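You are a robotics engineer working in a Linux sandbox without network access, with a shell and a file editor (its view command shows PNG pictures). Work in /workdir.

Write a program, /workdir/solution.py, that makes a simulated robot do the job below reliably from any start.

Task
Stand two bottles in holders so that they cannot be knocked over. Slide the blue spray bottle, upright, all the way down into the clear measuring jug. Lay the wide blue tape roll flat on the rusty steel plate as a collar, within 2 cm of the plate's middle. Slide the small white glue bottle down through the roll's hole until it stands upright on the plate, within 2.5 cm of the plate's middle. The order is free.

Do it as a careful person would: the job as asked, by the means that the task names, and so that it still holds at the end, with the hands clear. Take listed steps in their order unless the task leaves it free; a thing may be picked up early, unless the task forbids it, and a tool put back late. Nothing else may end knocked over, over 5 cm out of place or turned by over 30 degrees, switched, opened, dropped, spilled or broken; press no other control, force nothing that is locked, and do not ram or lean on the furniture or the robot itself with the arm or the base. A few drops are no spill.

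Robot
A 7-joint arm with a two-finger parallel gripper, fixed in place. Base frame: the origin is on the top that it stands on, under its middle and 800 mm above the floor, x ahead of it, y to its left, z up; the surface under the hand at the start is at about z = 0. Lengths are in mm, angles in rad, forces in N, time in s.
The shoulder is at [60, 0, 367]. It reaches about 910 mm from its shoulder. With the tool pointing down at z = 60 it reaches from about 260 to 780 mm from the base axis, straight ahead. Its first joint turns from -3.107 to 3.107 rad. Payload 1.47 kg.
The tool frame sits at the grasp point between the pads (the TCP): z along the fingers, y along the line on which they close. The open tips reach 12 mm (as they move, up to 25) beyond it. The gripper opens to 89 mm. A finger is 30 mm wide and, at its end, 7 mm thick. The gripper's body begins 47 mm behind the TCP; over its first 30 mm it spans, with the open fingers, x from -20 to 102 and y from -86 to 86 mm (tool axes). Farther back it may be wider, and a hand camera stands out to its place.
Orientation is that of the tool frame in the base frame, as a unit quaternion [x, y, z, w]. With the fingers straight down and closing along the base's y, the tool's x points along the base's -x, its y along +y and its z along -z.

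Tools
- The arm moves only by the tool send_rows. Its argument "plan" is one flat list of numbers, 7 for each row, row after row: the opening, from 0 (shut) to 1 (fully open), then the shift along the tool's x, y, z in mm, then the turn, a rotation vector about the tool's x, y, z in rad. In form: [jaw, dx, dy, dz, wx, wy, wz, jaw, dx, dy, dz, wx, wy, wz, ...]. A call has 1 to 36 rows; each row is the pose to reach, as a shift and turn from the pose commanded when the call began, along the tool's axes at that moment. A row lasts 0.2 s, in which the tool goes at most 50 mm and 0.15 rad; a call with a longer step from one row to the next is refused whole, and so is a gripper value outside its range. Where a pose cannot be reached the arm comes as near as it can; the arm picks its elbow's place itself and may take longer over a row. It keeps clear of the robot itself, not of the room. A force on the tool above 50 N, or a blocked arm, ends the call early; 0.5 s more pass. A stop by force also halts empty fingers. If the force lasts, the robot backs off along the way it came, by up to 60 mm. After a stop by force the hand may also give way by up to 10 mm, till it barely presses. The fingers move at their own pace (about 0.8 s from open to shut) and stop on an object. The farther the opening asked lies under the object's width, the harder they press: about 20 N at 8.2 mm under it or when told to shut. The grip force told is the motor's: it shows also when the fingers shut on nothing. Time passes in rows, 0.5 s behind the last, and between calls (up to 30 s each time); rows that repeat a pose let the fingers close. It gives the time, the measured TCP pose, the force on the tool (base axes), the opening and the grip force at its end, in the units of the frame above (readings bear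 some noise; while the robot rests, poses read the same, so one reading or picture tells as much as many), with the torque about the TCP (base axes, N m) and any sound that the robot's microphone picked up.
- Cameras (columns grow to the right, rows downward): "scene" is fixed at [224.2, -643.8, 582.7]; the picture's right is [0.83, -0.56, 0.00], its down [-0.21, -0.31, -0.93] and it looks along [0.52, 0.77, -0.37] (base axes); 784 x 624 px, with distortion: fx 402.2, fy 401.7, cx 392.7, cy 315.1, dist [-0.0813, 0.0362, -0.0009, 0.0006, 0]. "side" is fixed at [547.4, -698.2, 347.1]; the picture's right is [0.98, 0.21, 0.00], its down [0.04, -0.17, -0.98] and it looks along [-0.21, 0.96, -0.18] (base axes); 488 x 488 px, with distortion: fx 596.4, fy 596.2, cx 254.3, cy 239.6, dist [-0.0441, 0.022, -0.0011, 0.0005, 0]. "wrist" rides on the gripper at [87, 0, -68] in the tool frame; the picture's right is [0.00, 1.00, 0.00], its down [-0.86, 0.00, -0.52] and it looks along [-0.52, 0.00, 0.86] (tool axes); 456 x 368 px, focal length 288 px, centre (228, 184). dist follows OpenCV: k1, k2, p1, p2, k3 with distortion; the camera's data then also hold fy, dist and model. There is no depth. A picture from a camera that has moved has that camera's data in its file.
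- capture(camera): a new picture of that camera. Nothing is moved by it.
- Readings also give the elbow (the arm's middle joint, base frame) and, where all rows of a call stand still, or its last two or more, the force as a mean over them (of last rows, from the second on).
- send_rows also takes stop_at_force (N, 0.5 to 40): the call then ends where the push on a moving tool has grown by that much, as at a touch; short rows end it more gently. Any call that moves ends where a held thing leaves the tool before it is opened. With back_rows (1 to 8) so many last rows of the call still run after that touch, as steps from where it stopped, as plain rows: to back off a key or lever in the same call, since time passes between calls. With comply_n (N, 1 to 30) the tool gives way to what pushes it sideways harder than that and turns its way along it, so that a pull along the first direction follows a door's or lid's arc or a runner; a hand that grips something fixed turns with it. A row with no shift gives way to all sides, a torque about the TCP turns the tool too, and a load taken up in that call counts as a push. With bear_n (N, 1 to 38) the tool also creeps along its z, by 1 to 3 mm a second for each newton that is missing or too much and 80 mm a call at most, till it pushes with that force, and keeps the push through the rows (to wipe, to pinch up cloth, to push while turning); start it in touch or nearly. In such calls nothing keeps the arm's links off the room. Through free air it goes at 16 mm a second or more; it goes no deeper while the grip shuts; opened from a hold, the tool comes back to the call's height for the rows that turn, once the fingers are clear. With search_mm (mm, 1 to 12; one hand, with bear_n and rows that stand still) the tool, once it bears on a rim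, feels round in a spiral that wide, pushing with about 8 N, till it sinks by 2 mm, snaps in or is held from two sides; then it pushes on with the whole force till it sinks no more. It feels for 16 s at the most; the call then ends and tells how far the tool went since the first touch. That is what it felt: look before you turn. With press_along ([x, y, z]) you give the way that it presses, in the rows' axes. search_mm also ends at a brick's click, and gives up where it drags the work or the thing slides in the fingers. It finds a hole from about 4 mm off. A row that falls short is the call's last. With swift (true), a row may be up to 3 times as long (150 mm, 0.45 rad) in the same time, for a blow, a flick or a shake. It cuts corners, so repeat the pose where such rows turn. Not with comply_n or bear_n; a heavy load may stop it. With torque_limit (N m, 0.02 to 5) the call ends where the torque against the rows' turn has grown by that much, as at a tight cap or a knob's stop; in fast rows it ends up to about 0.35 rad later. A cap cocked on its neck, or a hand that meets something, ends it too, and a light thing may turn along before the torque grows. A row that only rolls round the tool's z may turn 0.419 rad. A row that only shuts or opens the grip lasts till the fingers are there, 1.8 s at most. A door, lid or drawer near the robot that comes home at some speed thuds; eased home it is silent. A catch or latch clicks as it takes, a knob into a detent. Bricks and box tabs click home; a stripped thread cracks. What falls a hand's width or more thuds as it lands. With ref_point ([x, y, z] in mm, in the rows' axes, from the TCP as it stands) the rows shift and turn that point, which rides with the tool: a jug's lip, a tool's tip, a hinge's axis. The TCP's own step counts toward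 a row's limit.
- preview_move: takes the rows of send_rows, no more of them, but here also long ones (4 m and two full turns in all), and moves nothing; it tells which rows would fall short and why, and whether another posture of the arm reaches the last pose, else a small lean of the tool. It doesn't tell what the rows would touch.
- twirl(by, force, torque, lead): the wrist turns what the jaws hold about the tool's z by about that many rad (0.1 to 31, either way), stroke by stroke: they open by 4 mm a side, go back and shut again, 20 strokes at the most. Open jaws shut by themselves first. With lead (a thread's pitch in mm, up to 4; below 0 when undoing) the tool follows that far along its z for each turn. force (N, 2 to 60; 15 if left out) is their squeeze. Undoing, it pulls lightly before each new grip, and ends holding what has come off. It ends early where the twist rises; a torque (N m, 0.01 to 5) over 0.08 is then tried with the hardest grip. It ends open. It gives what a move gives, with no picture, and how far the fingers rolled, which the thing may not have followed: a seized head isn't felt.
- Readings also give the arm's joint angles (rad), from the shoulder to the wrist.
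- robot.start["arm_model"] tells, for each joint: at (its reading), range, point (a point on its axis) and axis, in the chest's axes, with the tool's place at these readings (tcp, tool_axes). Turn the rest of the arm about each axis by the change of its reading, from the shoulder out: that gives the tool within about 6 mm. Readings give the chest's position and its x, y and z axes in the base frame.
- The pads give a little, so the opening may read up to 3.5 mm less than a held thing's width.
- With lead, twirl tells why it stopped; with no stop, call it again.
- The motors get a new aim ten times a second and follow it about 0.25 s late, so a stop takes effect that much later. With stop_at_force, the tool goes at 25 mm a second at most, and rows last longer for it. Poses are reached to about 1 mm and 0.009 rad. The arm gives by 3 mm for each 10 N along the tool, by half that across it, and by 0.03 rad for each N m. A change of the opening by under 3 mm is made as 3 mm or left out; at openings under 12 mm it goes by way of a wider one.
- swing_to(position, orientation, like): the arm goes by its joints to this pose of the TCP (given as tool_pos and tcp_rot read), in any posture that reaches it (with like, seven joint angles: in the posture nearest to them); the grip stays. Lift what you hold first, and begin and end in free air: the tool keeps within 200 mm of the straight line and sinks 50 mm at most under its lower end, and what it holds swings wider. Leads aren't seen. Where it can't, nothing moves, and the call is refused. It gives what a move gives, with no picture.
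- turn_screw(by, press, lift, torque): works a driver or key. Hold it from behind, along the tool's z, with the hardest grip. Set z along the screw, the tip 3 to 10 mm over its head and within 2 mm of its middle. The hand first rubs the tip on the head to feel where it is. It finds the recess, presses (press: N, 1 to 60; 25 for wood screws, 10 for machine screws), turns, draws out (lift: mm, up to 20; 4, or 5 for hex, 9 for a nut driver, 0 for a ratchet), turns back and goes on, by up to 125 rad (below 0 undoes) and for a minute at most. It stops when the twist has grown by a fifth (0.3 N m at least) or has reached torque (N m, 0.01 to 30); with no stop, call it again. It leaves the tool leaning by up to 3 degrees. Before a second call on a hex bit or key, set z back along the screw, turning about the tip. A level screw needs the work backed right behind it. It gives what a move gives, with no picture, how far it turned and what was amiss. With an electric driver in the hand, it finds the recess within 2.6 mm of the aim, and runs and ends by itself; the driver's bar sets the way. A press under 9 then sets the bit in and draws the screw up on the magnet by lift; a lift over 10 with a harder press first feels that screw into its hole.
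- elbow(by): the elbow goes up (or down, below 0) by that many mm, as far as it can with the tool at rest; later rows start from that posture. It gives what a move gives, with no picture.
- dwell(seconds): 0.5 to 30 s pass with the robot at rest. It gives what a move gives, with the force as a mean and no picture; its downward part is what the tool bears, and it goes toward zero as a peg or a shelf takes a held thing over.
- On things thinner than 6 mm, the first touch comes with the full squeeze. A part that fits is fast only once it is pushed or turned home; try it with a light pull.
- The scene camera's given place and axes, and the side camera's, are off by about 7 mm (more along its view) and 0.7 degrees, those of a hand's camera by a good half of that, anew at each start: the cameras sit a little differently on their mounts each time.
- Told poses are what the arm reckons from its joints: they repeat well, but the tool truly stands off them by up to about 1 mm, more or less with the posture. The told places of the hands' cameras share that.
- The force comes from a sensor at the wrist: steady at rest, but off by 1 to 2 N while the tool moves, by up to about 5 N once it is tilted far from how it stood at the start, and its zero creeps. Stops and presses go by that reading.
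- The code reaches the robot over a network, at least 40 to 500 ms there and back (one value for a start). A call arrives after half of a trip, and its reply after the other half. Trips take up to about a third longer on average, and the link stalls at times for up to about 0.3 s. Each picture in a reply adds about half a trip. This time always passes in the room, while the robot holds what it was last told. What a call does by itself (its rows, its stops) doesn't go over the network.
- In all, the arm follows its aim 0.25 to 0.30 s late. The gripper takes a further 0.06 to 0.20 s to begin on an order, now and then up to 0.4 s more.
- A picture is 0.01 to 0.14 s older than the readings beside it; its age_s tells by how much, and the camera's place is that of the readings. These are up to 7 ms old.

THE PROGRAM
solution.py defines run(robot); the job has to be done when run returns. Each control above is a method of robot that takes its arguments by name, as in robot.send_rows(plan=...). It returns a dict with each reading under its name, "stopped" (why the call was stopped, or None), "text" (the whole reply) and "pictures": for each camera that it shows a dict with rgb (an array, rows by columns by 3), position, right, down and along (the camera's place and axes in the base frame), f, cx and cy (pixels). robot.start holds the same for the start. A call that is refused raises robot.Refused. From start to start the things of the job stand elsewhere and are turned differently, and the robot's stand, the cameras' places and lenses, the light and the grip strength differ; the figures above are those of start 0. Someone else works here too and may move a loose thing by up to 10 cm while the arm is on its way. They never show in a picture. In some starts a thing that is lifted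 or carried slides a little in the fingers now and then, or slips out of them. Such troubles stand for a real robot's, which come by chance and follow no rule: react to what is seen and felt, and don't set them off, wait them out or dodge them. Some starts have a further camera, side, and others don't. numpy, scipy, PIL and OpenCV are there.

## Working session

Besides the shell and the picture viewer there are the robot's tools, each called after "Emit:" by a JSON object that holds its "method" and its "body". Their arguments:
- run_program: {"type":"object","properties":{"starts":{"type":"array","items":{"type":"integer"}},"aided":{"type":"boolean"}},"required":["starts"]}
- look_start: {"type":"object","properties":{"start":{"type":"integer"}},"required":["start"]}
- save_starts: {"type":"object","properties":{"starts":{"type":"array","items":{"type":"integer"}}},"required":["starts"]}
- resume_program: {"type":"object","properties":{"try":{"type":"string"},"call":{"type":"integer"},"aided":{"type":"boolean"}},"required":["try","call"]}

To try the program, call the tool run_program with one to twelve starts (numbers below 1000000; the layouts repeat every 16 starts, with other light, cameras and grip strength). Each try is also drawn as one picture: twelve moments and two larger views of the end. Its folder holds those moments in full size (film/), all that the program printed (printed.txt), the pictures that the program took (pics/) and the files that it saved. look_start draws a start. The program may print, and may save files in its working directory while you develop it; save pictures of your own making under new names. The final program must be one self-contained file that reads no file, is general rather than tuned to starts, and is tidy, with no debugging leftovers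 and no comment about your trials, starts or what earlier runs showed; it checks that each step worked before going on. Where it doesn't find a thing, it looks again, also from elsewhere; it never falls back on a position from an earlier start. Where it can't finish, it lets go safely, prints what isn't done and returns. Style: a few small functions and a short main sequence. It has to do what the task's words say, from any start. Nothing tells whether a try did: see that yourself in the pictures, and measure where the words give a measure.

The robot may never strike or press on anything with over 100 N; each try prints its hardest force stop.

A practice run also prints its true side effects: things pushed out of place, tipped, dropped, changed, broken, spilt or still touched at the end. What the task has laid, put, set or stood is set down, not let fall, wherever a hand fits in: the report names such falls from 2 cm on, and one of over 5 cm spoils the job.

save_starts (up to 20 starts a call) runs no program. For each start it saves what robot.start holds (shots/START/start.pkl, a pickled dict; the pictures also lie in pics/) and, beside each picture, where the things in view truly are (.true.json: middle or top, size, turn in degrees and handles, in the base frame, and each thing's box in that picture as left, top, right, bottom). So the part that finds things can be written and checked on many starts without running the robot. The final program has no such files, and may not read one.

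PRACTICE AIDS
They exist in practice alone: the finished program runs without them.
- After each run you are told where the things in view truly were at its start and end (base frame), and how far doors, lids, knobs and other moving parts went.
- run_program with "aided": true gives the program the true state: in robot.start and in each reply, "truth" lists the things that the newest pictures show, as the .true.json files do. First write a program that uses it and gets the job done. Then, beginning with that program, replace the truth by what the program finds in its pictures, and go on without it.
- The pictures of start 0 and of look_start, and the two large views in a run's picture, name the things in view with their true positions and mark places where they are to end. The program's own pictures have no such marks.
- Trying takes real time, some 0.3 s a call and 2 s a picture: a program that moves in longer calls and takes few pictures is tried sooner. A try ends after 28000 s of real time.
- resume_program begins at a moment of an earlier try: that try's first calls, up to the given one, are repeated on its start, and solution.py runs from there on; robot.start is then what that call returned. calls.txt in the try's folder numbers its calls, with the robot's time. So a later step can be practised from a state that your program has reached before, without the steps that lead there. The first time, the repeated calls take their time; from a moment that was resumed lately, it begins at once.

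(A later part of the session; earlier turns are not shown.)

```bash
cd /workdir && cat p2.py
```

```text
# ---------------------------------------------------------------- the things

# A thing shows as convex parts. Each has its points, the softness of its outline (mm), and weights for what is seen
# across that outline: a step in brightness, blueness, redness and grain, a thin line in these four, sheer contrast.
HEAD = np.array([(x, y, z) for y in (-12, 12) for x, z in ((-40, 202), (-44, 223), (21, 222), (35, 210), (39, 185))])
PARTS = {
    "pail": [(rings((128, 0), (148, 361)), 6, [0, 0, 2, 0, 0, 0, 0, 0, 0])],
    "tape": [(rings((56, 0), (56, 25)), 0, [0, 2.5, 0, 0, 0, 0, 0, 0, 0]),
             (rings((41.5, 25)), 0, [0, -2.5, 0, 0, 0, 0, 0, 0, 0])],
    "spray": [(rings((41, 0), (41, 83), (22, 130)) * [1, 0.65, 1], 0, [-0.1, 4.2, 1.1, 0.1, 0.6, 2.9, 3.7, 0.1, -2.2]),
              (HEAD, 0, [3.6, 2.2, 0.5, 0.1, -0.1, 0.9, 2.7, 0.1, 0]),
              (combinations([-57, -45], [-7.5, 7.5], [212, 221]), 0, [-0.4, 2.1, -1.3, 0.1, -0.3, 1.2, 1.2, -0.1, -1.5])],
    "glue": [(rings((18, 1), (18, 87), (13.5, 120)), 0, [2.5, 1.8, 0.1, 0, 1.2, 0.2, 4, 0.7, -1.4])],
    "plate": [(combinations([-85, 85], [-55, 55], [0, 12]), 0, [-3.5, 2.9, -8.3, 0, -2.9, 8.2, -2.5, 0, -1.4]),
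              (rings((50, 12)) * [1, 0.64, 1], 12, [-0.3, -2.5, 5.8, 0.3, -1.3, -0.7, 0.4, -0.1, -7.5])],
    "jug": [(rings((51, 0), (60, 145)), 0, [-5.8, 6.9, -6.6, -0.9, 1.4, 3.9, 1.5, -0.2, -1.6]),
            (rings((49, 4)), 0, [2, 5.6, 1.1, 0.3, -1, 1, -1.4, 2.1, -6.1]),
            (rings((58.5, 145)), 0, [-0.6, 1.4, -0.1, -0.7, -1.6, 13.1, -12.9, 3, -0.6])],
}
# These are masked where others are sought, which they might hide or be taken for.
STRIKING = ("pail", "tape", "spray", "glue")
# The room that each takes: radius at the foot, at the top, height.
BULK = {"spray": (50, 58, 225), "jug": (85, 95, 145), "tape": (56, 56, 25), "plate": (85, 85, 12),
        "glue": (18, 18, 124), "pail": (130, 185, 460)}
# The ways (z, yaw, pitch, roll) in which each can stand, and lie after a fall.
YAWS = np.radians(np.arange(0, 360, 15))
STANDING = {name: combinations([0], {"spray": YAWS[::2], "plate": YAWS[:12]}.get(name, [0]), [0], [0]) for name in PARTS}
FALLEN = {"spray": combinations([29], YAWS, [0], [-1.65, 1.65]),
          "glue": np.vstack([combinations([18], YAWS, [np.pi / 2], [0]), combinations([22], YAWS, [0.6], [0])])}
TOPPLED = 0.3


def freedom(name, stance):
    """Which figures of a stance are open to fitting, and at what scale."""
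    if name == "tape":
        return np.array([1, 1, 1, 0, 0.015, 0.015])
    if name in FALLEN and tilt(stance) > TOPPLED:
        return np.array([1, 1, 0.7, 0.012, 0.012 * (name == "glue"), 0])
    return np.array([1, 1, 0.7 * (name in FALLEN), 0.02 * (len(STANDING[name]) > 1), 0, 0])


def body(name, stance):
    return placed(np.vstack([part[0] for part in PARTS[name]]), stance)


# ---------------------------------------------------------------- seeing

# Scores of a fit that is worth a closer look, and of one that is believed.
LIKELY, SURE = 0.15, {"tape": 0.4, "spray": 0.35, "glue": 0.43, "plate": 0.37, "jug": 0.32}


class View:
    """One picture of the hand camera, less what the fingers hide."""

    def __init__(self, picture, arm, mount):
        self.focal, self.middle = picture["f"], np.float32([picture["cx"], picture["cy"]]) - 0.5
        self.told_place = np.array(picture["position"], float)
        self.told_axes = Rot.from_matrix(np.array([picture[k] for k in ("right", "down", "along")]).T).as_matrix()
        self.correct(mount)
        self.grey = cv2.cvtColor(picture["rgb"], cv2.COLOR_RGB2GRAY)
        red, green, blue = np.log(picture["rgb"].astype(np.float32) + 12).transpose(2, 0, 1)
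        bright = (red + green + blue) / 3
        grain = np.log(0.004 + cv2.GaussianBlur(np.abs(bright - cv2.GaussianBlur(bright, (0, 0), 1.5)), (0, 0), 1.5))
        cues = np.dstack([bright, blue - (red + green) / 2, red - green, grain])
        self.layers = [cv2.GaussianBlur(cues, (0, 0), 0.6 * 2 ** level) for level in range(4)]
        width = arm.reply["grip_width"]
        tip = 26 - 12 * (width / FULL_OPENING) ** 2
        finger = np.array([(x, width / 2 + y, z) for x in (-17, 17) for y, z in ((-3, tip), (9, tip), (-3, -45), (32, -45))])
        self.hide(arm.in_room(finger))
        self.hide(arm.in_room(finger * [1, -1, 1]))

    def correct(self, mount):
        """Allows for how the camera sits on its mount: a shift (mm) and a turn (mrad) in its own axes."""
        self.place = self.told_place + self.told_axes @ mount[:3]
        self.axes = self.told_axes @ Rot.from_rotvec(mount[3:] / 1000).as_matrix()

    def project(self, points):
        local = np.float32(points - self.place) @ np.float32(self.axes)
        return local[..., :2] * self.focal / np.maximum(local[..., 2:], 1) + self.middle

    def shows(self, point, margin):
        reach = margin * self.focal / np.linalg.norm(point - self.place)
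        return (np.abs(self.project(point) - self.middle) < self.middle + reach).all()

    def hide(self, points):
        pixels = self.project(points[(points - self.place) @ self.axes[:, 2] > 20]).astype(np.int32)
        for layer in self.layers if len(pixels) else ():
            cv2.fillConvexPoly(layer, cv2.convexHull(pixels), [np.nan] * 4)

    def outline(self, points, count):
        """Weights that mix the points into evenly spread ones on their outline, and the outward direction at each."""
        pixels = self.project(points)
        corners = cv2.convexHull(pixels, returnPoints=False)[:, 0]
        corners = np.append(corners, corners[0])
        sides = pixels[corners[1:]] - pixels[corners[:-1]]
        lengths = np.hypot(*sides.T) + 1e-6
        ends = np.cumsum(lengths)
        at = (np.arange(count) + 0.5) / count * ends[-1]
        side = np.searchsorted(ends, at)
        left, mix = (ends[side] - at) / lengths[side], np.zeros((count, len(points)), np.float32)
        mix[np.arange(count), corners[side]], mix[np.arange(count), corners[side + 1]] = left, 1 - left
        return mix, sides[side, ::-1] / lengths[side, None] * np.float32([1, -1])

    def contrasts(self, copies, blur, count):
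        """What shows across the outline of a part, for copies of it that lie close together; NaN where unseen."""
        middle = copies.mean(0)
        mix, outward = self.outline(middle, count)
        pixels = self.project(mix @ copies)
        gap = float(min(max(blur * self.focal / np.linalg.norm(middle.mean(0) - self.place), 1.5), 16))
        layer = self.layers[int(np.log2(gap / 1.3))]
        inner, on, outer = (cv2.remap(layer, pixels + k * gap * outward, None, cv2.INTER_LINEAR,
                                      borderValue=[np.nan] * 4) for k in (-1, 0, 1))
        step = inner - outer
        return np.dstack([step, 2 * on - inner - outer, step ** 2 @ np.float32([1, 1, 1, 0])])


def match(views, name, stances, blur, count=48):
    """How well the views show the thing at each stance: near 0 for not at all, 1 at best."""
    total, seen = np.zeros((2, len(stances)))
    for points, softness, weights in PARTS[name]:
        copies, size = np.float32(placed(points, stances)), np.ptp(points, axis=0).max()
        for view in views:
            if view.shows(copies[0].mean(0), size / 2 + 100):
                evidence = np.tanh(view.contrasts(copies, max(blur, softness), count) @ np.float32(weights))
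                total += np.nansum(evidence, 1)
                seen += np.isfinite(evidence).sum(1)
    return total / (seen + (0.1 + 0.12 * len(views)) * count * len(PARTS[name]))


def refine(views, name, stance):
    """(score, stance) of the best fit nearby, closing in from blurred pictures to sharp ones."""
    random, spread = np.random.default_rng(0), freedom(name, stance)
    for blur in (8, 7, 5, 4, 3, 2, 1.5, 1, 0.7):
        trials = stance + random.normal(size=(40 * np.count_nonzero(spread), 6)) * spread * blur
        trials[:, 2] = np.maximum(trials[:, 2], 0)
        stance = trials[np.argsort(-match(views, name, trials, blur))[:8]].mean(0)
    return match(views, name, stance[None], 1)[0], stance


def search(views, name, middles, attitudes, keep):
    """The likeliest (score, stance) pairs in 96 mm squares about the middles, best first."""
    steps, found = np.arange(-42, 43, 12), []
    square = combinations(steps, steps, [0], [0], [0], [0])
    for middle in middles:
        tries = [square + np.r_[middle, attitude] for attitude in attitudes]
        scores = np.concatenate([match(views, name, stances, 8, 24) for stances in tries])
        found.append((scores.max(), np.vstack(tries)[scores.argmax()]))
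    found = [refine(views, name, stance) for _, stance in sorted(found, key=lambda fit: -fit[0])[:keep]]
    return sorted(found, key=lambda fit: -fit[0])


def search_near(views, name, stance, fallen):
    """The best (score, stance) within about 140 mm."""
    middles = stance[:2] + combinations([-96, 0, 96], [-96, 0, 96])
    fits = [refine(views, name, stance)] + search(views, name, middles, STANDING[name], 3)
    if fallen and name in FALLEN:
        fits += search(views, name, stance[:2] + combinations(*[[-144, -48, 48, 144]] * 2), FALLEN[name], 4)
    return max(fits, key=lambda fit: fit[0])


def search_all(views, name, attitudes):
    """The three likeliest stances anywhere within reach, best first."""
    middles, found = combinations(*[np.arange(-1152, 1250, 96)] * 2), []
    reach = np.hypot(middles[:, 0] - SHOULDER_X, middles[:, 1])
    middles = middles[(reach > 100) & (reach < 950 + BULK[name][1]) & (np.abs(bearing(middles)) < 2)]
    for score, stance in search(views, name, middles, attitudes, 10):
        if score > LIKELY and all(apart(stance, other) > 60 for other in found):
            found.append(stance)
    return found[:3]


def on_bench(marks, mount):
    """Where rays meet the bench. A mark is a camera's told place, its told axes and a ray in those."""
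    axes = marks[:, 3:12].reshape(-1, 3, 3)
    place = marks[:, :3] + axes @ mount[:3]
    ray = np.einsum("nij,nj->ni", axes, Rot.from_rotvec(mount[3:] / 1000).apply(marks[:, 12:]))
    return place[:, :2] - ray[:, :2] * place[:, 2:] / np.minimum(ray[:, 2:], -0.05)


def calibrate(views):
    """How the camera sits on its mount: so that the bench's grain falls on the same spots in all views."""
    mount, known, pairs = np.zeros(6), [], []
    for view in views:
        spots, looks = cv2.SIFT_create(900, contrastThreshold=0.02).detectAndCompute(view.grey, None)
        if len(spots) < 10:
            continue
        marks = np.array([(*view.told_place, *view.told_axes.ravel(), *(spot.pt - view.middle) / view.focal, 1)
                          for spot in spots])
        for others, other_looks in known:
            matches = cv2.BFMatcher(crossCheck=True).match(looks, other_looks)
            i, j = np.array([(m.queryIdx, m.trainIdx) for m in matches]).T
            near = apart(on_bench(marks[i], mount), on_bench(others[j], mount)) < 25
            if near.sum() > 8:
                pairs += zip(marks[i[near]], others[j[near]])
        known.append((marks, looks))
    first, second = np.reshape(pairs, (-1, 2, 15)).transpose(1, 0, 2).copy()
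    for loss in ("soft_l1", "cauchy") if pairs else ():
        mount = least_squares(lambda m: np.r_[(on_bench(first, m) - on_bench(second, m)).ravel(), m / 5], mount, loss=loss).x
    return mount


# Stations (reach, direction, z, yaw, lean) from which the bench is overlooked: at first, and when a thing is missing.
FIRST_ROUND = ([(330, angle, 560, 0, 35) for angle in (75, 45, 15, -15, -45)]
               + [(530, angle, 550, yaw, 36) for angle, yaw in ((-38, 40), (-15, -40), (5, 40), (30, -40), (45, 40), (70, -40))])
SECOND_ROUND = ([(380, angle, 570, 0, 30) for angle in (85, 55, 25, -5, -35, -65)]
                + [(520, angle, 580, 0, 44) for angle in (-35, -10, 15, 40, 65)])


class Bench:
    """Where the things are, as last seen."""

    def __init__(self, arm):
        self.arm, self.mount = arm, np.zeros(6)
        self.stances, self.runners_up, self.set_down = {}, {}, set()

    def cones(self, *without):
        cones = []
        for name, stance in self.stances.items():
            foot, top, height = BULK[name]
            x, y, z = placed(np.array([[0, 0, height / 2]]), stance)[0]
            sprawl = height / 2 * np.sin(tilt(stance))
            if name not in without:
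                cones.append((x, y, foot + sprawl, top + sprawl, max(body(name, stance)[:, 2].max(), z + height / 2 - sprawl)))
        return cones

    def capture(self):
        return View(self.arm.robot.capture(camera="wrist")["pictures"]["wrist"], self.arm, self.mount)

    def view_from(self, pose):
        self.arm.travel(pose, self.cones())
        return self.capture()

    def overlook(self, stations):
        return [self.view_from(round_base(reach, np.radians(angle), z, np.radians(yaw), np.radians(lean))[0])
                for reach, angle, z, yaw, lean in stations]

    def masked(self, views, *spared):
        for name, stance in self.stances.items():
            for view in views if name in STRIKING and name not in spared else ():
                view.hide(body(name, stance))
        return views

    def survey(self):
        """Overlooks the bench, calibrates the camera and notes the likeliest places of each thing."""
        self.arm.line(raised(self.arm.pose, max(0, 540 - self.arm.pose[2])), 30)
        views = self.overlook(FIRST_ROUND)
        self.mount = calibrate(views)
        for view in views:
            view.correct(self.mount)
        for name in PARTS:
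            found = search_all(self.masked(views), name, STANDING[name])
            if found:
                self.stances[name], *self.runners_up[name] = found

    def look_at(self, name, stance):
        """Two close views from above, from different sides."""
        middle = placed(np.array([[0, 0, BULK[name][2] * 0.6]]), stance)[0]
        yaw, lean, distance = combinations(bearing(middle) + np.radians(np.arange(-90, 91, 15)),
                                           np.radians(np.arange(0, 66, 8)), [310, 370, 450]).T
        poses = np.c_[np.zeros((len(yaw), 3)), yaw, lean]
        sight = tool_axes(poses) @ CAMERA_AXIS
        poses[:, :3] = middle - sight * distance[:, None] - tool_axes(poses) @ CAMERA_PLACE
        sight_lines = middle - sight[:, None] * np.arange(80, 450, 40)[:, None]
        hidden = np.maximum(0, 40 - gaps(sight_lines, self.cones(name) + COLUMN).min(1))
        cost = (self.arm.cost(poses, self.cones(), FULL_OPENING) + 6 * (1 + sight[:, 2]) + distance / 100
                + np.maximum(0, 290 - poses[:, 2]) / 30 + hidden / 40)
        views = []
        for _ in range(2):
            best = cost.argmin()
            if cost[best] < 20:
                views.append(self.view_from(poses[best]))
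            cost += 20 * (sight @ sight[best] > np.cos(0.35))
        return views

    def guesses(self, stack):
        """Places to look for the stack's top thing: where it last was, then what the rounds over the bench turn up."""
        name = stack[0]
        if name in self.stances:
            yield self.stances[name]
        yield from self.runners_up.get(name, [])
        attitudes = np.vstack([STANDING[name], FALLEN.get(name, np.zeros((0, 4)))])
        yield from search_all(self.masked(self.overlook(SECOND_ROUND), *stack), name, attitudes)

    def locate(self, stack):
        """Finds things afresh, the uppermost first; views are shared by things that stand together."""
        views, aim = [], None
        for level, name in enumerate(stack):
            for guess in self.guesses(stack[level:]):
                if not views or apart(guess, aim) > 40:
                    views, aim = self.look_at(name, guess), guess
                score, stance = search_near(self.masked(views, *stack[level:]), name, guess, fallen=True)
                covered = level and apart(stance, self.stances[stack[level - 1]]) < 70
                if score > SURE[name] * (0.7 if covered else 1):
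                    self.stances[name], self.runners_up[name] = stance, []
                    break
                views = []
            else:
                raise Trouble(f"the {name} is nowhere to be seen")

    def has_moved(self, stack):
        """Takes a picture from where the hand is, and notes it if that shows the stack's top thing elsewhere."""
        name, view, load = stack[0], self.capture(), self.arm.in_room(self.arm.load)
        view.hide(np.vstack([load, load - [0, 0, 20]]))
        stance = search_near(self.masked([view], *stack), name, self.stances[name], fallen=False)[1]
        there, here = (match([view], name, s[None], 4)[0] for s in (stance, self.stances[name]))
        moved = there > max(SURE[name], 2 * here) and apart(stance, self.stances[name]) > 10
        if moved:
            self.stances[name] = stance
        return moved
```

```bash
cd /workdir && cat p3.py; cat dbg.py
```

```text
# ---------------------------------------------------------------- the steps

# Where a standing thing is gripped (height, offsets from its axis), its width there, the opening to come with,
# the leans of the hand that suit it (degrees), and the height from which the fingers pass its top.
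Grip = namedtuple("Grip", "height offsets width opening leans clear")
GRIPS = {"spray": Grip(215, [0], 24, 60, range(-30, 36, 5), 40),
         "tape": Grip(0, [-46.5, 46.5], 20, 46, (0, 10, 20, 25, 30, 35, 40, 45), 35),
         "glue": Grip(88, [0], 36, 76, (0, 10, 20, 25, 30, 35, 40, 45), 62)}
# The same for a fallen bottle: how far from its foot it is gripped, and how far its axis is from the side it lies on.
LyingGrip = namedtuple("LyingGrip", "along radius width opening clear")
LYING_GRIPS = {"spray": LyingGrip(153, 26, 28, 46, 40), "glue": LyingGrip(66, 18, 36, 70, 45)}
# For each holder: the height of its floor, and that at which a foot passes safely over its rim.
HOLDERS = {"jug": (4, 190), "plate": (12, 75), "tape": (12, 90)}
# Each stack lists a thing, then what it is to stand in or on.
STACKS = (("spray", "jug"), ("tape", "plate"), ("glue", "tape", "plate"))
AROUND = np.radians(np.arange(-170, 181, 10))
HOVER, LIFT, MOST_SLIDE = 90, 75, 42


def fingertip_room(lean):
    """The least height of the TCP at which shut fingers still clear the bench."""
    return 3 + 24 * np.cos(lean) + 15 * np.abs(np.sin(lean))


def plan_place(bench, stack, foot, lean, spot):
    """(cost, pose) that brings a held thing's foot, given in tool axes, onto a spot."""
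    poses = np.c_[np.zeros((len(AROUND), 3)), bearing(spot) + AROUND, np.full(len(AROUND), lean)]
    poses[:, :3] = spot - tool_axes(poses) @ foot
    floor, over = HOLDERS[stack[1]]
    return bench.arm.easiest(poses, over - floor, bench.cones(*stack, "plate"), GRIPS[stack[0]].opening)


def seat(bench, holder):
    return np.r_[bench.stances[holder][:2], HOLDERS[holder][0]]


def plan_pick(bench, stack):
    """The grip on a standing thing that is easiest both where it is and where it goes."""
    name, stance = stack[0], bench.stances[stack[0]]
    grip, plans = GRIPS[name], []
    yaws = stance[3] + np.array([0, np.pi]) if name == "spray" else bearing(stance) + AROUND
    beneath = [other for other in stack[1:] if apart(stance, bench.stances[other]) < 25]
    for lean, offset in combinations(np.radians(grip.leans), grip.offsets):
        sideways = offset * np.c_[-np.sin(yaws), np.cos(yaws)]
        z = stance[2] + max(grip.height, fingertip_room(lean))
        poses = np.c_[stance[:2] + sideways, np.full(len(yaws), z), yaws, np.full(len(yaws), lean)]
        cost, pick = bench.arm.easiest(poses, HOVER, bench.cones(name, "plate", *beneath), grip.opening)
        cost += plan_place(bench, stack, (stance[:3] - pick[:3]) @ tool_axes(pick), lean, seat(bench, stack[1]))[0]
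        plans.append((cost + 1.5 * abs(lean) + (lean < 0), pick))
    cost, pick = min(plans, key=lambda plan: plan[0])
    if cost > 100:
        raise Trouble("it is out of reach")
    return pick


def take(bench, stack, pick, grip):
    """Comes down in stages, seeing at each that the thing is still there, and grips it."""
    arm, name = bench.arm, stack[0]
    expect_no(arm.travel(raised(pick, HOVER), bench.cones()))
    arm.set_opening(grip.opening)
    for height in (grip.clear, 0):
        if arm.line(raised(pick, height), stop_at_force=8):
            if arm.pose[2] > pick[2] + 10:
                raise Trouble("the hand met something on its way down")
            arm.line(raised(arm.pose, 4))
        if bench.has_moved(stack):
            raise Trouble("it has been moved")
    arm.set_opening(0)
    if abs(arm.reply["grip_width"] - grip.width) > 8:
        raise Trouble("the jaws missed it")
    arm.load = arm.in_tool(body(name, bench.stances[name]))
    bench.set_down.discard(name)


def lower(arm, place):
    """Lowers the held thing till it bears; tells whether that was at the right height, allowing for a slide."""
    arm.line(raised(place, 8), stop_at_force=5)
    if arm.pose[2] > place[2] + MOST_SLIDE:
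        return False
    return bool(arm.line(raised(place, -10), 1.0, stop_at_force=3))


def let_go(arm, opening):
    arm.load = arm.load[:0]
    arm.set_opening(opening)
    arm.line(raised(arm.pose, HOVER))
    arm.set_opening(FULL_OPENING)


def foot_of_held_roll(bench, foot):
    """The roll, taken by its wall, shifts in the grip: measures its foot anew, in tool axes."""
    expected = bench.arm.in_room(foot)
    score, stance = refine([bench.capture()], "tape", np.r_[expected, 0, 0, 0])
    return bench.arm.in_tool(np.r_[stance[:2], expected[2]]) if score > SURE["tape"] else foot


def deliver(bench, stack, foot):
    """Brings the held thing over its holder and lowers it there."""
    arm, (name, holder) = bench.arm, stack[:2]
    rise = HOLDERS[holder][1] - HOLDERS[holder][0]
    for _ in range(3):
        cost, place = plan_place(bench, stack, foot, arm.pose[4], seat(bench, holder))
        if cost > 100 or not is_stacked(bench, stack[1:]):
            break
        expect_no(arm.travel(raised(place, rise), bench.cones(name)))
        if name == "tape":
            foot = foot_of_held_roll(bench, foot)
            place[:3] = seat(bench, holder) - tool_axes(place) @ foot
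        if bench.has_moved(stack[1:]):
            continue
        if lower(arm, place) and not (holder == "tape" and bench.has_moved(stack[1:])):
            return
        arm.line(raised(place, rise))
    raise Trouble(f"it could not be set down at the {holder}")


def carry(bench, stack, pick):
    """Moves a standing thing to its holder, or else back to where it stood."""
    arm, (name, holder) = bench.arm, stack[:2]
    grip, stance = GRIPS[name], bench.stances[name]
    take(bench, stack, pick, grip)
    foot, floor = arm.in_tool(stance[:3]), 0
    above = raised(pick, HOLDERS[holder][1] if apart(stance, bench.stances[holder]) < 150 else LIFT)
    try:
        arm.line(above, 12)
        deliver(bench, stack, foot)
        bench.set_down.add(name)
        floor = HOLDERS[holder][0]
    except Trouble:
        if len(arm.load):
            arm.travel(above, bench.cones(name))
            lower(arm, np.r_[arm.pose[:2], pick[2:]])
        raise
    finally:
        bench.stances[name] = np.r_[arm.in_room(foot)[:2], floor, stance[3] + arm.pose[3] - pick[3], 0, 0]


def raising_arcs(name, stance):
    """Ways to grip a fallen bottle and tip it upright about the edge of its foot, swivelling it on the way."""
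    grip, axis, share = LYING_GRIPS[name], thing_axes(stance)[:, 2], np.linspace(0, 1, 9)
    heading, tipping = np.arctan2(axis[1], axis[0]), share * tilt(stance)
    hinge = np.array([np.sin(heading), -np.cos(heading), 0])
    pivot = np.maximum(stance[:3] + grip.radius * np.cross(axis, hinge), [-np.inf, -np.inf, 0])
    for side, lean, swivel in combinations([-1, 1], np.radians(np.arange(-30, 51, 10)), AROUND[2::3]):
        start = np.r_[stance[:3] + grip.along * axis, heading + np.pi * (side < 0), lean]
        tcp = start[:3] - tool_axes(start)[:, 2] * max(0, fingertip_room(lean) - start[2]) / np.cos(lean)
        turns = Rot.from_rotvec(np.outer(share ** 2, [0, 0, swivel])) * Rot.from_rotvec(np.outer(tipping, hinge))
        if -1 < lean + side * tipping[-1] < 1.7:
            yield np.c_[pivot + turns.apply(tcp - pivot), start[3] + share ** 2 * swivel, lean + side * tipping]


def plan_raising(bench, name):
    arcs = np.array(list(raising_arcs(name, bench.stances[name])))
    poses = np.concatenate([raised(arcs[:, :1], HOVER), arcs[:, ::2], raised(arcs[:, -1:], HOVER)], 1)
    cost = bench.arm.cost(np.vstack(poses), bench.cones(name, "plate"), LYING_GRIPS[name].opening)
    cost = cost.reshape(len(arcs), -1).max(1) + np.ptp(arcs[..., 3], axis=1) + np.abs(arcs[:, 0, 4])
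    if cost.min() > 100:
        raise Trouble("it lies out of reach")
    return arcs[cost.argmin()]


def stand_up(bench, stack, arc):
    arm, name = bench.arm, stack[0]
    grip, stance = LYING_GRIPS[name], bench.stances[name]
    take(bench, stack, arc[0], grip)
    foot = arm.in_tool(stance[:3])
    for pose in arc[1:]:
        arm.line(raised(pose, 4))
    arm.line(raised(arm.pose, -25), 1.0, stop_at_force=3)
    bench.stances[name] = np.r_[arm.in_room(foot)[:2], 0, stance[3] + arc[-1, 3] - arc[0, 3], 0, 0]
    arm.load = arm.load[:0]
    arm.set_opening(grip.opening)
    arm.line(np.r_[arm.in_room([0, 0, -75]), arm.pose[3:]])


def is_stacked(bench, stack):
    """Whether the first thing was set down and is seen upright in the middle of all beneath it."""
    if len(stack) == 1:
        return True
    stance = bench.stances[stack[0]]
    return (stack[0] in bench.set_down and tilt(stance) < TOPPLED and is_stacked(bench, stack[1:])
            and all(apart(stance, bench.stances[other]) < 15 for other in stack[1:]))


def build(bench, stack):
    """Looks, and takes the step that is needed, until the stack is seen to stand."""
    name = stack[0]
    for _ in range(8):
        bench.locate(stack)
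        if is_stacked(bench, stack):
            return
        if name in FALLEN and tilt(bench.stances[name]) > TOPPLED:
            step, plan = stand_up, plan_raising(bench, name)
        elif is_stacked(bench, stack[1:]):
            step, plan = carry, plan_pick(bench, stack)
        else:
            build(bench, stack[1:])
            continue
        try:
            step(bench, stack, plan)
        except Trouble as trouble:
            print(f"{name}: {trouble}")
        let_go(bench.arm, GRIPS[name].opening)
    raise Trouble("too many attempts")


def run(robot):
    bench, undone = Bench(Arm(robot)), {}
    bench.survey()
    for stack in STACKS + STACKS[:1]:
        try:
            build(bench, stack)
            undone.pop(stack, None)
        except Trouble as trouble:
            undone[stack] = f"Not done: {stack[0]} to {stack[1]} ({trouble})"
    print("\n".join(undone.values()) or "Done.")


# ======== development appendix
import pickle, time, traceback
np.set_printoptions(suppress=True, linewidth=200, precision=2)
LOG, TRUE = [], {}
NAMES = {"spray": "spray bottle", "jug": "measuring jug", "tape": "masking tape", "plate": "steel plate", "glue": "glue bottle", "pail": "red pail"}
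def dbg(*a):
    with open('dbg.txt', 'a') as f: print(*a, file=f)
def take_truth(r):
    for t in r.get("truth") or []:
        for k, n in NAMES.items():
            if t["name"] == n:
                a = np.radians(t["yaw"]); off = {"spray": 8, "jug": -15}.get(k, 0)
                TRUE[k] = np.array([t["centre"][0] + off * np.cos(a), t["centre"][1] + off * np.sin(a), t["foot_top_z"][0], a, t["tilt"]])
class Proxy:
    def __init__(self, robot): self.r, self.start, self.Refused, self.last = robot, robot.start, robot.Refused, robot.start
    def __getattr__(self, k):
        def call(**kw):
            try: r = getattr(self.r, k)(**kw)
            except self.Refused as e: dbg('      REFUSED', k, e); raise
            take_truth(r)
            if k == 'capture':
                LOG.append(dict(tag=TAG[-1], pic=r["pictures"]["wrist"], truth=r.get("truth"), load=BENCH[0].arm.load.copy(), belief=dict(BENCH[0].stances), state={k: self.last[k] for k in ("t", "tool_pos", "tcp_rot", "grip_width")}))
            else:
                self.last = r
                dbg(f"      {k} t={r['t']} {r['tool_pos']} q={np.round(r['joint angles'],1)} F={r['ft_force']} w={r['grip_width']}", r['stopped'] or '', r.get('heard') or '')
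            return r
        return call
TAG, BENCH = ['survey'], []
def err(name, s):
    return (s[:3] - TRUE[name][:3]).round(1) if name in TRUE else ''
def wrapf(owner, fname, tag=None, show=None):
    f = getattr(owner, fname) if owner else globals()[fname]
    def g(*a, **k):
        if tag: TAG.append(tag(*a))
        t = time.process_time()
        try: r = f(*a, **k)
        finally:
            if tag: TAG.pop()
        if show: dbg(f'{fname} [{len(LOG)-1}] {time.process_time()-t:.1f}s', *show(r, *a))
        return r
    if owner: setattr(owner, fname, g)
    else: globals()[fname] = g
wrapf(Bench, 'look_at', lambda b, n, s: 'look ' + n)
wrapf(Bench, 'has_moved', lambda b, n: 'check ' + n[0], lambda r, b, n: (n[0], r, err(n[0], b.stances[n[0]])))
wrapf(Bench, 'survey', None, lambda r, b: (b.mount, {n: err(n, s) for n, s in b.stances.items()}))
wrapf(None, 'search_near', None, lambda r, v, n, *a: (n, round(r[0], 2), r[1], 'err', err(n, r[1])))
wrapf(None, 'foot_of_held_roll', lambda b, f: 'held tape', lambda r, b, f: (r - f, 'err', err('tape', b.arm.in_room(r))))
wrapf(None, 'plan_pick', None, lambda r, b, s: (s, r))
wrapf(None, 'lower', None, lambda r, a, p: (r, a.pose - p))
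wrapf(None, 'stand_up', None, lambda r, b, n, a: (n, a[0], a[-1], TRUE.get(n[0])))
wrapf(Arm, 'route', None, lambda r, a, g, c: (g, 'zmax', r[0][:, 2].max().round()))
_init = Bench.__init__
def _i(self, arm): _init(self, arm); BENCH.append(self)
Bench.__init__ = _i
_run, _print = run, print
def run(robot):
    take_truth(robot.start)
    try: _run(Proxy(robot))
    except Exception: _print(traceback.format_exc()[-900:])
    finally: pickle.dump(LOG, open("log.pkl", "wb"))
```

```bash
cd /workdir && cat drop.py; grep -v "^      " runs/013_start23/dbg.txt | tail -70; cat runs/013_start23/printed.txt
```

```text
# ======== development: lets the first delivery of each thing end in a drop over its holder's rim
_deliver, DROPPED = deliver, set()
def deliver(bench, stack, foot):
    arm, (name, holder) = bench.arm, stack[:2]
    if name in DROPPED: return _deliver(bench, stack, foot)
    rng = np.random.default_rng(int(abs(bench.mount[3]) * 1e4) + len(name))
    place = plan_place(bench, stack, foot, arm.pose[4], seat(bench, holder))[1]
    back = arm.in_room(foot)[:2] - seat(bench, holder)[:2]
    place[:2] += back / np.linalg.norm(back) * rng.uniform(*{"spray": (25, 90), "tape": (40, 110), "glue": (28, 75)}[name])
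    arm.travel(raised(place, HOLDERS[holder][1] - HOLDERS[holder][0]), bench.cones(name))
    DROPPED.add(name); arm.load = arm.load[:0]; arm.set_opening(GRIPS[name].opening)
    raise Trouble("dropped on purpose")
route [75] 0.1s [551.41 622.3  199.6    1.6    0.7 ] zmax 200.0
lower [75] 0.0s True [0.8 0.8 5.  0.  0. ]
route [75] 0.1s [544.12 612.46 286.14   0.9    0.42] zmax 286.0
route [76] 0.1s [565.61 508.23 320.     1.69   0.84] zmax 320.0
search_near [77] 0.6s glue 0.57 [551.47 621.32  21.74   2.3    0.     0.  ] err [ -0.5   1.3 -15.3]
route [77] 0.1s [564.03 616.49 293.03   0.89   0.56] zmax 320.0
route [78] 0.1s [609.44 469.07 325.04   1.67   0.98] zmax 325.0
search_near [79] 0.2s tape 0.71 [590.76 649.35  12.35   0.     0.02  -0.  ] err [0.8 1.3 0.3]
search_near [79] 0.2s plate 0.38 [589.06 649.46   0.     0.71   0.     0.  ] err [1.1 1.5 0. ]
plan_pick [79] 0.4s ('glue', 'tape', 'plate') [551.47 621.32 109.74   1.6    0.7 ]
route [79] 0.1s [551.47 621.32 199.74   1.6    0.7 ] zmax 325.0
search_near [80] 0.0s glue 0.35 [550.3  619.58  27.13   2.3    0.     0.  ] err [-1.7 -0.4 -9.9]
has_moved [80] 0.1s glue False [ -0.5   1.3 -15.3]
search_near [81] 0.0s glue 0.61 [551.53 622.09  36.84   2.3    0.     0.  ] err [-0.5  2.1 -0.2]
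has_moved [81] 0.1s glue False [ -0.5   1.3 -15.3]
route [81] 0.1s [591.02 649.2  178.26   0.89   0.7 ] zmax 199.0
search_near [82] 0.1s tape 0.47 [591.05 649.03   6.72   0.     0.04  -0.11] err [ 1.1  1.  -5.3]
has_moved [82] 0.1s tape False [0.8 1.3 0.3]
lower [82] 0.0s False [ -0.32   0.1  -10.36  -0.    -0.  ]
route [82] 0.1s [590.86 649.01 178.26   0.89   0.7 ] zmax 178.0
search_near [83] 0.1s tape 0.47 [591.76 649.5    5.7    0.     0.01  -0.09] err [ 1.8  1.5 -6.3]
has_moved [83] 0.1s tape False [0.8 1.3 0.3]
lower [83] 0.0s False [  1.24  -0.01 -10.16  -0.    -0.  ]
route [83] 0.1s [590.8  648.93 178.26   0.89   0.7 ] zmax 179.0
search_near [84] 0.1s tape 0.46 [591.47 649.06   6.98   0.     0.02  -0.1 ] err [ 1.5  1.1 -5. ]
has_moved [84] 0.1s tape False [0.8 1.3 0.3]
lower [84] 0.0s False [-0.1   0.47 -9.46  0.01  0.  ]
route [84] 0.1s [551.47 621.32 199.74   1.6    0.7 ] zmax 200.0
lower [84] 0.0s True [ 0.8   0.    0.26 -0.    0.  ]
route [84] 0.1s [543.85 611.14 286.14   0.9    0.42] zmax 286.0
route [85] 0.1s [565.25 506.89 320.     1.69   0.84] zmax 320.0
search_near [86] 0.7s glue 0.52 [552.07 620.36  19.46   2.29   0.     0.  ] err [  0.1   0.4 -17.5]
route [86] 0.1s [563.79 616.02 295.19   0.89   0.56] zmax 320.0
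route [87] 0.1s [609.18 468.6  327.2    1.67   0.98] zmax 327.0
search_near [88] 0.2s tape 0.71 [590.93 649.34  11.66   0.     0.02  -0.01] err [ 0.9  1.3 -0.3]
search_near [88] 0.2s plate 0.38 [588.84 649.17   0.     0.71   0.     0.  ] err [0.8 1.2 0. ]
plan_pick [88] 0.4s ('glue', 'tape', 'plate') [552.07 620.36 107.46   1.6    0.7 ]
route [88] 0.1s [552.07 620.36 197.46   1.6    0.7 ] zmax 327.0
search_near [89] 0.0s glue 0.34 [550.38 619.61  27.09   2.29   0.     0.  ] err [-1.6 -0.4 -9.9]
has_moved [89] 0.1s glue False [  0.1   0.4 -17.5]
search_near [90] 0.0s glue 0.65 [551.44 622.2   36.47   2.29   0.     0.  ] err [-0.6  2.2 -0.5]
has_moved [90] 0.1s glue False [  0.1   0.4 -17.5]
route [90] 0.1s [590.37 649.22 178.14   0.89   0.7 ] zmax 197.0
search_near [91] 0.1s tape 0.47 [590.13 650.64   7.4    0.     0.08  -0.03] err [ 0.1  2.6 -4.6]
has_moved [91] 0.1s tape False [ 0.9  1.3 -0.3]
lower [91] 0.0s True [0.23 0.08 7.46 0.   0.  ]
search_near [92] 0.1s tape 0.45 [589.61 648.06  15.56   0.     0.11  -0.15] err [-0.4  0.1  3.6]
has_moved [92] 0.1s tape False [ 0.9  1.3 -0.3]
route [92] 0.1s [564.31 616.75 294.26   0.89   0.56] zmax 294.0
route [93] 0.1s [443.58 634.77 313.57   0.1    0.98] zmax 314.0
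search_near [94] 0.6s glue 0.72 [593.34 650.97   6.54   0.     0.     0.  ] err [ 1.3  2.  -5.5]
search_near [94] 0.1s tape 0.75 [589.58 649.25  15.26   0.     0.06  -0.  ] err [-0.4  1.3  3.3]
search_near [94] 0.2s plate 0.43 [588.47 649.24   0.     0.71   0.     0.  ] err [0.5 1.2 0. ]
route [94] 0.1s [324.49 -88.52 289.49  -1.65   0.42] zmax 313.0
route [95] 0.3s [353.33 -79.98 287.6    0.44   0.28] zmax 289.0
search_near [96] 1.8s spray 0.55 [393.62  19.7   28.75   2.6    0.    -1.65] err [59.4 95.5 43.7]
route [96] 0.1s [619.32  29.89 298.74   0.05   0.42] zmax 299.0
route [97] 0.1s [653.11  71.43 294.13   1.1    0.14] zmax 298.0
search_near [98] 0.1s jug 0.11 [546.08  78.28   0.     0.     0.     0.  ] err [ 8.6 19.9 49. ]
route [98] 0.1s [ 93.12 378.55 570.     1.48   0.52] zmax 570.0
route [99] 0.1s [277.96 311.28 570.     0.96   0.52] zmax 570.0
route [100] 0.1s [404.4  160.59 570.     0.44   0.52] zmax 570.0
route [101] 0.1s [438.55 -33.12 570.    -0.09   0.52] zmax 570.0
route [102] 0.1s [ 371.28 -217.96  570.     -0.61    0.52] zmax 570.0
route [103] 0.1s [ 220.59 -344.4   570.     -1.13    0.52] zmax 570.0
route [104] 0.1s [ 485.96 -298.26  580.     -0.61    0.77] zmax 580.0
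route [105] 0.1s [572.1  -90.3  580.    -0.17   0.77] zmax 580.0
route [106] 0.1s [562.28 134.59 580.     0.26   0.77] zmax 580.0
route [107] 0.1s [458.34 334.25 580.     0.7    0.77] zmax 580.0
route [108] 0.1s [279.76 471.28 580.     1.13   0.77] zmax 580.0
spray: dropped on purpose
tape: dropped on purpose
glue: dropped on purpose
glue: it could not be set down at the tape
glue: it could not be set down at the tape
Not done: spray to jug (the jug is nowhere to be seen)
```

```bash
cd /workdir && for d in runs/0*; do if grep -q "left the tool" $d/dbg.txt 2>/dev/null; then echo "== $d"; grep -B3 "left the tool" $d/dbg.txt | cut -c1-170; fi; done | tail -120
```

```text
== runs/008_start6
      send_rows t=109.5 [498.4, 359.8, 214.2] q=[ 0.7  0.4  0.   1.8 -0.   0.9 -0.6] F=[0.5, -0.3, 0.4] w=24.1  
      send_rows t=111.7 [498.6, 360.0, 288.3] q=[ 0.7  0.4  0.   1.7 -0.   1.1 -0.6] F=[0.0, -0.2, -5.4] w=24.1  
route [16] 0.2s [244.85 163.42 405.36   0.73  -0.  ] zmax 445.0
      send_rows t=114.0 [395.8, 287.7, 370.7] q=[ 0.7 -0.1  0.   2.  -0.   1.2 -0.3] F=[0.3, -0.2, -0.4] w=0.0 stopped in row 8: the held thing left the tool; the command
== runs/009_start0
search_near [45] 0.2s spray 0.34 [175.25 231.82  29.92   1.43   0.     1.57] err [-120.9   18.9   44.9]
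has_moved [45] 0.2s spray False [-114.3   15.1   33.9]
      send_rows t=376.0 [313.2, 211.3, 28.3] q=[ 0.4  0.7  0.1  2.1  0.4  1.  -2.9] F=[1.1, -0.4, 0.9] w=57.3  
      send_rows t=378.5 [279.6, 215.2, 86.5] q=[ 0.6  0.2  0.1  2.7  0.4  0.5 -2.6] F=[0.3, -0.1, 0.2] w=0.0 stopped in row 10: the held thing left the tool; the commande
--
search_near [51] 0.1s spray 0.33 [158.39 232.71  30.     1.43   0.     1.57] err [-118.7   18.8   45. ]
has_moved [51] 0.2s spray False [-113.5   14.2   33.8]
      send_rows t=423.6 [295.9, 211.7, 26.4] q=[ 0.4  0.7  0.1  2.2  0.4  1.  -2.9] F=[2.3, 0.9, 9.6] w=56.0  
      send_rows t=425.9 [264.1, 212.8, 79.1] q=[ 0.6  0.2  0.1  2.7  0.4  0.5 -2.7] F=[0.1, -0.4, 0.2] w=0.0 stopped in row 9: the held thing left the tool; the commanded
--
search_near [98] 0.1s spray 0.31 [136.98 197.79  29.58   1.66   0.     1.57] err [-121.5   -7.2   43.6]
has_moved [98] 0.1s spray False [-114.2   -8.5   34.2]
      send_rows t=763.0 [277.5, 206.0, 27.3] q=[ 0.5  0.5  0.1  2.4  0.3  0.7 -2.9] F=[1.3, -0.9, 6.4] w=51.5  
      send_rows t=766.0 [232.2, 202.7, 97.9] q=[ 0.9 -0.  -0.1  3.  -0.5  0.1 -1.9] F=[-0.2, 0.1, 0.0] w=0.0 stopped in row 11: the held thing left the tool; the commande
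--
search_near [104] 0.1s spray 0.32 [112.81 221.54  29.69   1.46   0.     1.57] err [-119.    15.6   44.7]
has_moved [104] 0.2s spray False [-113.2   12.1   36.7]
      send_rows t=810.3 [249.6, 203.8, 26.6] q=[ 0.5  0.6  0.1  2.3  0.5  0.9 -3. ] F=[1.5, 0.7, 0.9] w=56.3  
      send_rows t=813.0 [233.9, 205.3, 67.1] q=[-0.3  0.4  0.9  2.7 -0.1  0.6 -2.4] F=[0.6, -0.7, 0.0] w=25.9 stopped in row 6: the held thing left the tool; the commande
--
search_near [110] 0.2s spray 0.31 [108.51 219.61  29.28   1.48   0.     1.57] err [-119.2   12.6   44.3]
has_moved [110] 0.2s spray False [-113.1   10.    33.4]
      send_rows t=855.7 [247.5, 206.1, 26.5] q=[ 0.4  0.6  0.1  2.3  0.5  0.9 -3. ] F=[2.5, 0.2, 11.0] w=55.7  
      send_rows t=858.6 [199.8, 208.0, 94.1] q=[ 0.7 -0.   0.3  2.9  0.4  0.3 -2.5] F=[0.3, -0.2, 0.0] w=0.0 stopped in row 11: the held thing left the tool; the commande
--
has_moved [116] 0.2s spray False [-114.2   -3.7   35.3]
      send_rows t=902.4 [204.9, 201.3, 23.2] q=[ 1.   0.4 -0.   2.9 -0.1 -0.2  1. ] F=[2.4, -1.0, 6.6] w=46.4  
      send_rows t=906.0 [166.0, 198.6, 90.5] q=[ 1.8  0.5  0.2  2.9  1.7 -0.7  0.4] F=[-2.6, -2.0, 1.2] w=25.3  
      send_rows t=906.6 [165.4, 198.6, 90.2] q=[ 1.8  0.5  0.2  2.9  1.7 -0.7  0.4] F=[-0.7, 0.0, -0.3] w=0.0 stopped in row 1: the held thing left the tool; the commande
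== runs/009_start1
search_near [66] 0.1s glue 0.63 [324.23 260.86  15.38   6.11   1.61   0.  ] err [-64.8  10.9  20.4]
has_moved [66] 0.1s glue False [-61.9   9.8  18.9]
      send_rows t=552.5 [404.2, 246.5, 28.6] q=[ 0.4  0.8  0.1  1.8  0.3  1.1 -2.8] F=[1.0, 0.3, 0.4] w=36.0  
      send_rows t=556.1 [370.1, 251.6, 67.1] q=[ 0.3  0.4  0.3  2.5 -0.4  0.3 -2. ] F=[0.0, -0.8, -0.4] w=0.0 stopped in row 11: the held thing left the tool; the command
== runs/009_start2
      send_rows t=278.6 [262.5, 112.7, 23.3] q=[ 0.   0.4  0.2  2.7  1.1  0.4 -3. ] F=[-0.5, -0.2, 5.2] w=70.7  
search_near [34] 0.1s spray 0.31 [179.98 224.13  30.78   0.66   0.     1.57] err [-73.4  96.3  45.8]
has_moved [34] 0.2s spray False [-71.3  89.9  32.1]
      send_rows t=280.1 [264.3, 111.7, 27.3] q=[ 0.   0.4  0.2  2.8  1.1  0.4 -3. ] F=[0.4, -1.9, 4.0] w=51.1 stopped in row 1: the held thing left the tool; the commande
== runs/011_start0
      send_rows t=129.5 [321.1, 195.7, 215.2] q=[ 0.6 -0.3  0.   2.7  0.   0.7  0.2] F=[0.0, 0.3, 0.3] w=24.0  
      send_rows t=131.3 [321.9, 195.2, 264.4] q=[ 0.6 -0.4  0.   2.6  0.   0.9  0.2] F=[0.1, 0.2, -5.2] w=24.0  
route [16] 0.1s [400.13 177.34 265.12   0.47   0.  ] zmax 265.0
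      send_rows t=133.0 [400.5, 177.9, 265.3] q=[ 0.5 -0.2 -0.1  2.4 -0.   0.9  0. ] F=[0.0, 0.1, 0.1] w=0.0 stopped in row 4: the held thing left the tool; the commanded
== runs/011_start1
      send_rows t=522.9 [436.1, 343.1, 60.4] q=[ 0.8  0.7 -0.   1.8 -0.2  0.8  2.6] F=[0.3, -0.7, -2.1] w=35.6  
      send_rows t=524.2 [435.9, 331.4, 71.2] q=[ 0.7  0.6  0.   2.  -0.2  0.6  2.5] F=[0.1, -0.4, -1.5] w=35.6  
      send_rows t=525.8 [435.4, 316.3, 76.7] q=[ 0.5  0.5  0.2  2.2 -0.   0.4  2.2] F=[-0.1, -0.6, -0.3] w=35.6  
      send_rows t=526.6 [434.5, 314.0, 76.7] q=[0.5 0.5 0.2 2.2 0.  0.3 2.2] F=[0.0, -0.2, 0.0] w=0.0 stopped in row 1: the held thing left the tool; the commanded pose i
--
      send_rows t=586.6 [435.7, 310.9, 71.0] q=[ 0.7  0.6  0.   2.1 -0.2  0.6  2.4] F=[0.2, -0.4, -1.4] w=35.6  
      send_rows t=588.1 [435.4, 296.3, 78.9] q=[0.4 0.5 0.2 2.3 0.  0.3 2.2] F=[-0.1, -0.1, -1.1] w=35.6  
      send_rows t=589.4 [435.4, 280.4, 82.6] q=[0.1 0.5 0.5 2.4 0.2 0.2 1.9] F=[-0.4, -0.3, 0.3] w=30.8  
      send_rows t=590.3 [434.3, 280.7, 81.5] q=[0.  0.5 0.5 2.4 0.2 0.2 1.8] F=[-0.5, -0.1, 0.5] w=0.0 stopped in row 1: the held thing left the tool; the commanded pose 
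== runs/012_start19
      send_rows t=120.0 [274.1, 129.9, 215.2] q=[ 0.6 -0.6 -0.   2.9 -0.   0.8 -1.3] F=[1.0, -0.2, 0.6] w=24.1  
      send_rows t=122.0 [273.6, 129.7, 290.0] q=[ 0.6 -0.8 -0.   2.8 -0.   1.1 -1.3] F=[0.4, 0.1, -4.8] w=24.1  
route [16] 0.5s [445.43 101.68 405.19   0.26   0.  ] zmax 445.0
      send_rows t=123.8 [274.3, 129.8, 347.2] q=[ 0.6 -0.8 -0.   2.6 -0.   1.3 -1.3] F=[0.4, 0.0, 0.0] w=0.0 stopped in row 4: the held thing left the tool; the commanded
--
      send_rows t=222.8 [754.6, 210.7, 103.7] q=[ 0.2  1.1  0.1  1.   0.1  0.9 -0.9] F=[0.1, -0.1, -1.2] w=19.2  
route [31] 0.1s [508.45 387.34 104.47  -0.86   0.17] zmax 104.0
      send_rows t=224.8 [690.5, 276.6, 105.2] q=[ 0.5  0.9 -0.1  1.4  0.2  0.7 -0.2] F=[-0.1, 0.2, -0.3] w=19.2  
      send_rows t=226.3 [641.6, 314.1, 104.1] q=[ 0.7  0.8 -0.3  1.5  0.2  0.6  0.2] F=[0.3, -0.3, 0.8] w=0.0 stopped in row 5: the held thing left the tool; the commande
--
      send_rows t=261.6 [710.4, 216.1, 27.4] q=[ 0.3  1.2  0.   1.  -0.   0.9 -0.1] F=[0.0, -0.4, 1.3] w=19.2  
      send_rows t=263.7 [709.9, 215.8, 102.5] q=[ 0.3  1.   0.   1.1 -0.   1.  -0.1] F=[0.2, 0.3, -0.6] w=19.2  
route [37] 0.1s [502.57 321.89 101.81   0.71  -0.  ] zmax 102.0
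      send_rows t=265.0 [649.5, 250.8, 102.7] q=[ 0.4  0.9  0.   1.4 -0.   0.8 -0.1] F=[0.3, 0.0, 0.7] w=0.0 stopped in row 4: the held thing left the tool; the commanded
== runs/012_start38
      send_rows t=117.2 [498.7, 361.5, 215.4] q=[ 0.7  0.4  0.   1.8 -0.   0.9 -0.5] F=[-0.2, 0.0, 0.2] w=24.1  
      send_rows t=119.2 [498.7, 360.9, 289.8] q=[ 0.7  0.4  0.   1.7 -0.   1.1 -0.5] F=[-0.1, 0.1, -5.3] w=24.1  
route [16] 0.3s [245.31 164.48 405.4    0.72  -0.  ] zmax 445.0
      send_rows t=121.6 [417.8, 302.7, 355.4] q=[ 0.7 -0.   0.   2.  -0.   1.2 -0.3] F=[-0.1, 0.0, 0.1] w=0.0 stopped in row 6: the held thing left the tool; the commande
== runs/012_start42
      send_rows t=184.3 [701.2, 238.5, 27.5] q=[ 0.4  1.2 -0.   1.   0.   0.9 -1.6] F=[-0.3, -0.1, -0.4] w=20.1  
      send_rows t=186.3 [699.0, 237.5, 101.9] q=[ 0.4  1.   0.   1.1  0.   1.  -1.6] F=[0.0, -0.1, -1.5] w=20.1  
route [25] 0.1s [556.72 459.75 102.19   1.95  -0.  ] zmax 102.0
      send_rows t=189.0 [607.6, 400.3, 102.5] q=[ 0.6  1.   0.   1.2 -0.   1.  -1.3] F=[0.4, 0.2, -0.5] w=0.0 stopped in row 9: the held thing left the tool; the commande
--
      send_rows t=279.6 [496.8, 326.4, 88.5] q=[ 0.8  0.6 -0.1  1.9 -0.2  0.6  1.8] F=[0.3, -0.3, 0.0] w=35.6  
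      send_rows t=281.6 [495.4, 327.3, 162.5] q=[ 0.8  0.5 -0.1  1.9 -0.2  0.8  1.8] F=[0.2, -0.4, -1.5] w=35.6  
route [41] 0.1s [601.47 475.8  178.49   0.72   0.18] zmax 178.0
      send_rows t=283.7 [535.2, 378.0, 168.4] q=[ 0.7  0.6  0.1  1.7 -0.3  0.8  1.2] F=[0.3, 0.1, -0.4] w=0.0 stopped in row 7: the held thing left the tool; the commande
== runs/012_start44
search_near [25] 0.1s tape 0.66 [789.28 218.12   0.05   0.    -0.    -0.01] err [ 2.3 -0.9  0.1]
has_moved [25] 0.1s tape False [1.2 0.7 0.6]
      send_rows t=183.6 [763.6, 180.0, 30.1] q=[ 0.3  1.3 -0.   0.9 -0.1  0.9  0.9] F=[-0.2, 0.3, 1.3] w=20.7  
      send_rows t=185.4 [762.4, 181.4, 88.8] q=[ 0.3  1.2 -0.1  1.  -0.1  0.9  0.9] F=[1.0, 0.4, -0.3] w=0.0 stopped in row 6: the held thing left the tool; the commanded
== runs/012_start45
      send_rows t=149.5 [579.0, 149.7, 406.3] q=[ 0.4  0.2 -0.1  1.6  0.   1.4  0.7] F=[-0.1, -0.1, -5.0] w=22.7  
search_near [17] 0.1s jug 0.48 [577.82 149.3    0.     0.     0.     0.  ] err [0.4 0.4 0. ]
has_moved [17] 0.1s jug False [0.7 0.1 0. ]
      send_rows t=156.8 [580.0, 149.9, 268.9] q=[ 0.3  0.3 -0.1  1.8  0.   1.   0.7] F=[-0.1, -0.4, -0.1] w=0.0 stopped in row 8: the held thing left the tool; the comman
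--
search_near [21] 0.3s spray 0.29 [675.83 102.21   0.08   5.82   0.     0.  ] err [104.6 -48.4  -3.9]
has_moved [21] 0.3s spray False [ 1.3  0.7 -2.7]
      send_rows t=184.5 [572.2, 150.7, 216.4] q=[ 0.3  0.3 -0.   1.9 -0.   0.9  0.7] F=[-0.6, -0.6, 0.3] w=24.1  
      send_rows t=186.3 [572.8, 151.2, 278.4] q=[ 0.3  0.3 -0.   1.9 -0.   1.   0.7] F=[-0.4, -0.2, 0.1] w=0.0 stopped in row 6: the held thing left the tool; the command
== runs/013_start17
search_near [72] 0.0s glue 0.29 [473.63 255.51   2.02   0.     0.     0.  ] err [ -55.4 -106.5    2. ]
has_moved [72] 0.1s glue False [-0.1  1.6  0. ]
      send_rows t=481.4 [528.7, 363.8, 88.4] q=[ 0.6  0.7  0.   1.7 -0.   0.7  0. ] F=[0.1, 0.0, 0.0] w=36.1  
      send_rows t=482.9 [528.3, 363.5, 142.2] q=[ 0.6  0.6  0.   1.7 -0.   0.8  0. ] F=[-0.1, 0.1, -1.5] w=27.4 stopped in row 5: the held thing left the tool; the comman
route [72] 0.1s [595.32 443.24 178.38   0.69   0.  ] zmax 182.0
      send_rows t=484.6 [584.9, 432.1, 172.6] q=[ 0.7  0.9  0.   1.1 -0.   1.1  0. ] F=[0.2, 0.4, -0.6] w=0.0 stopped in row 6: the held thing left the tool; the commande
```

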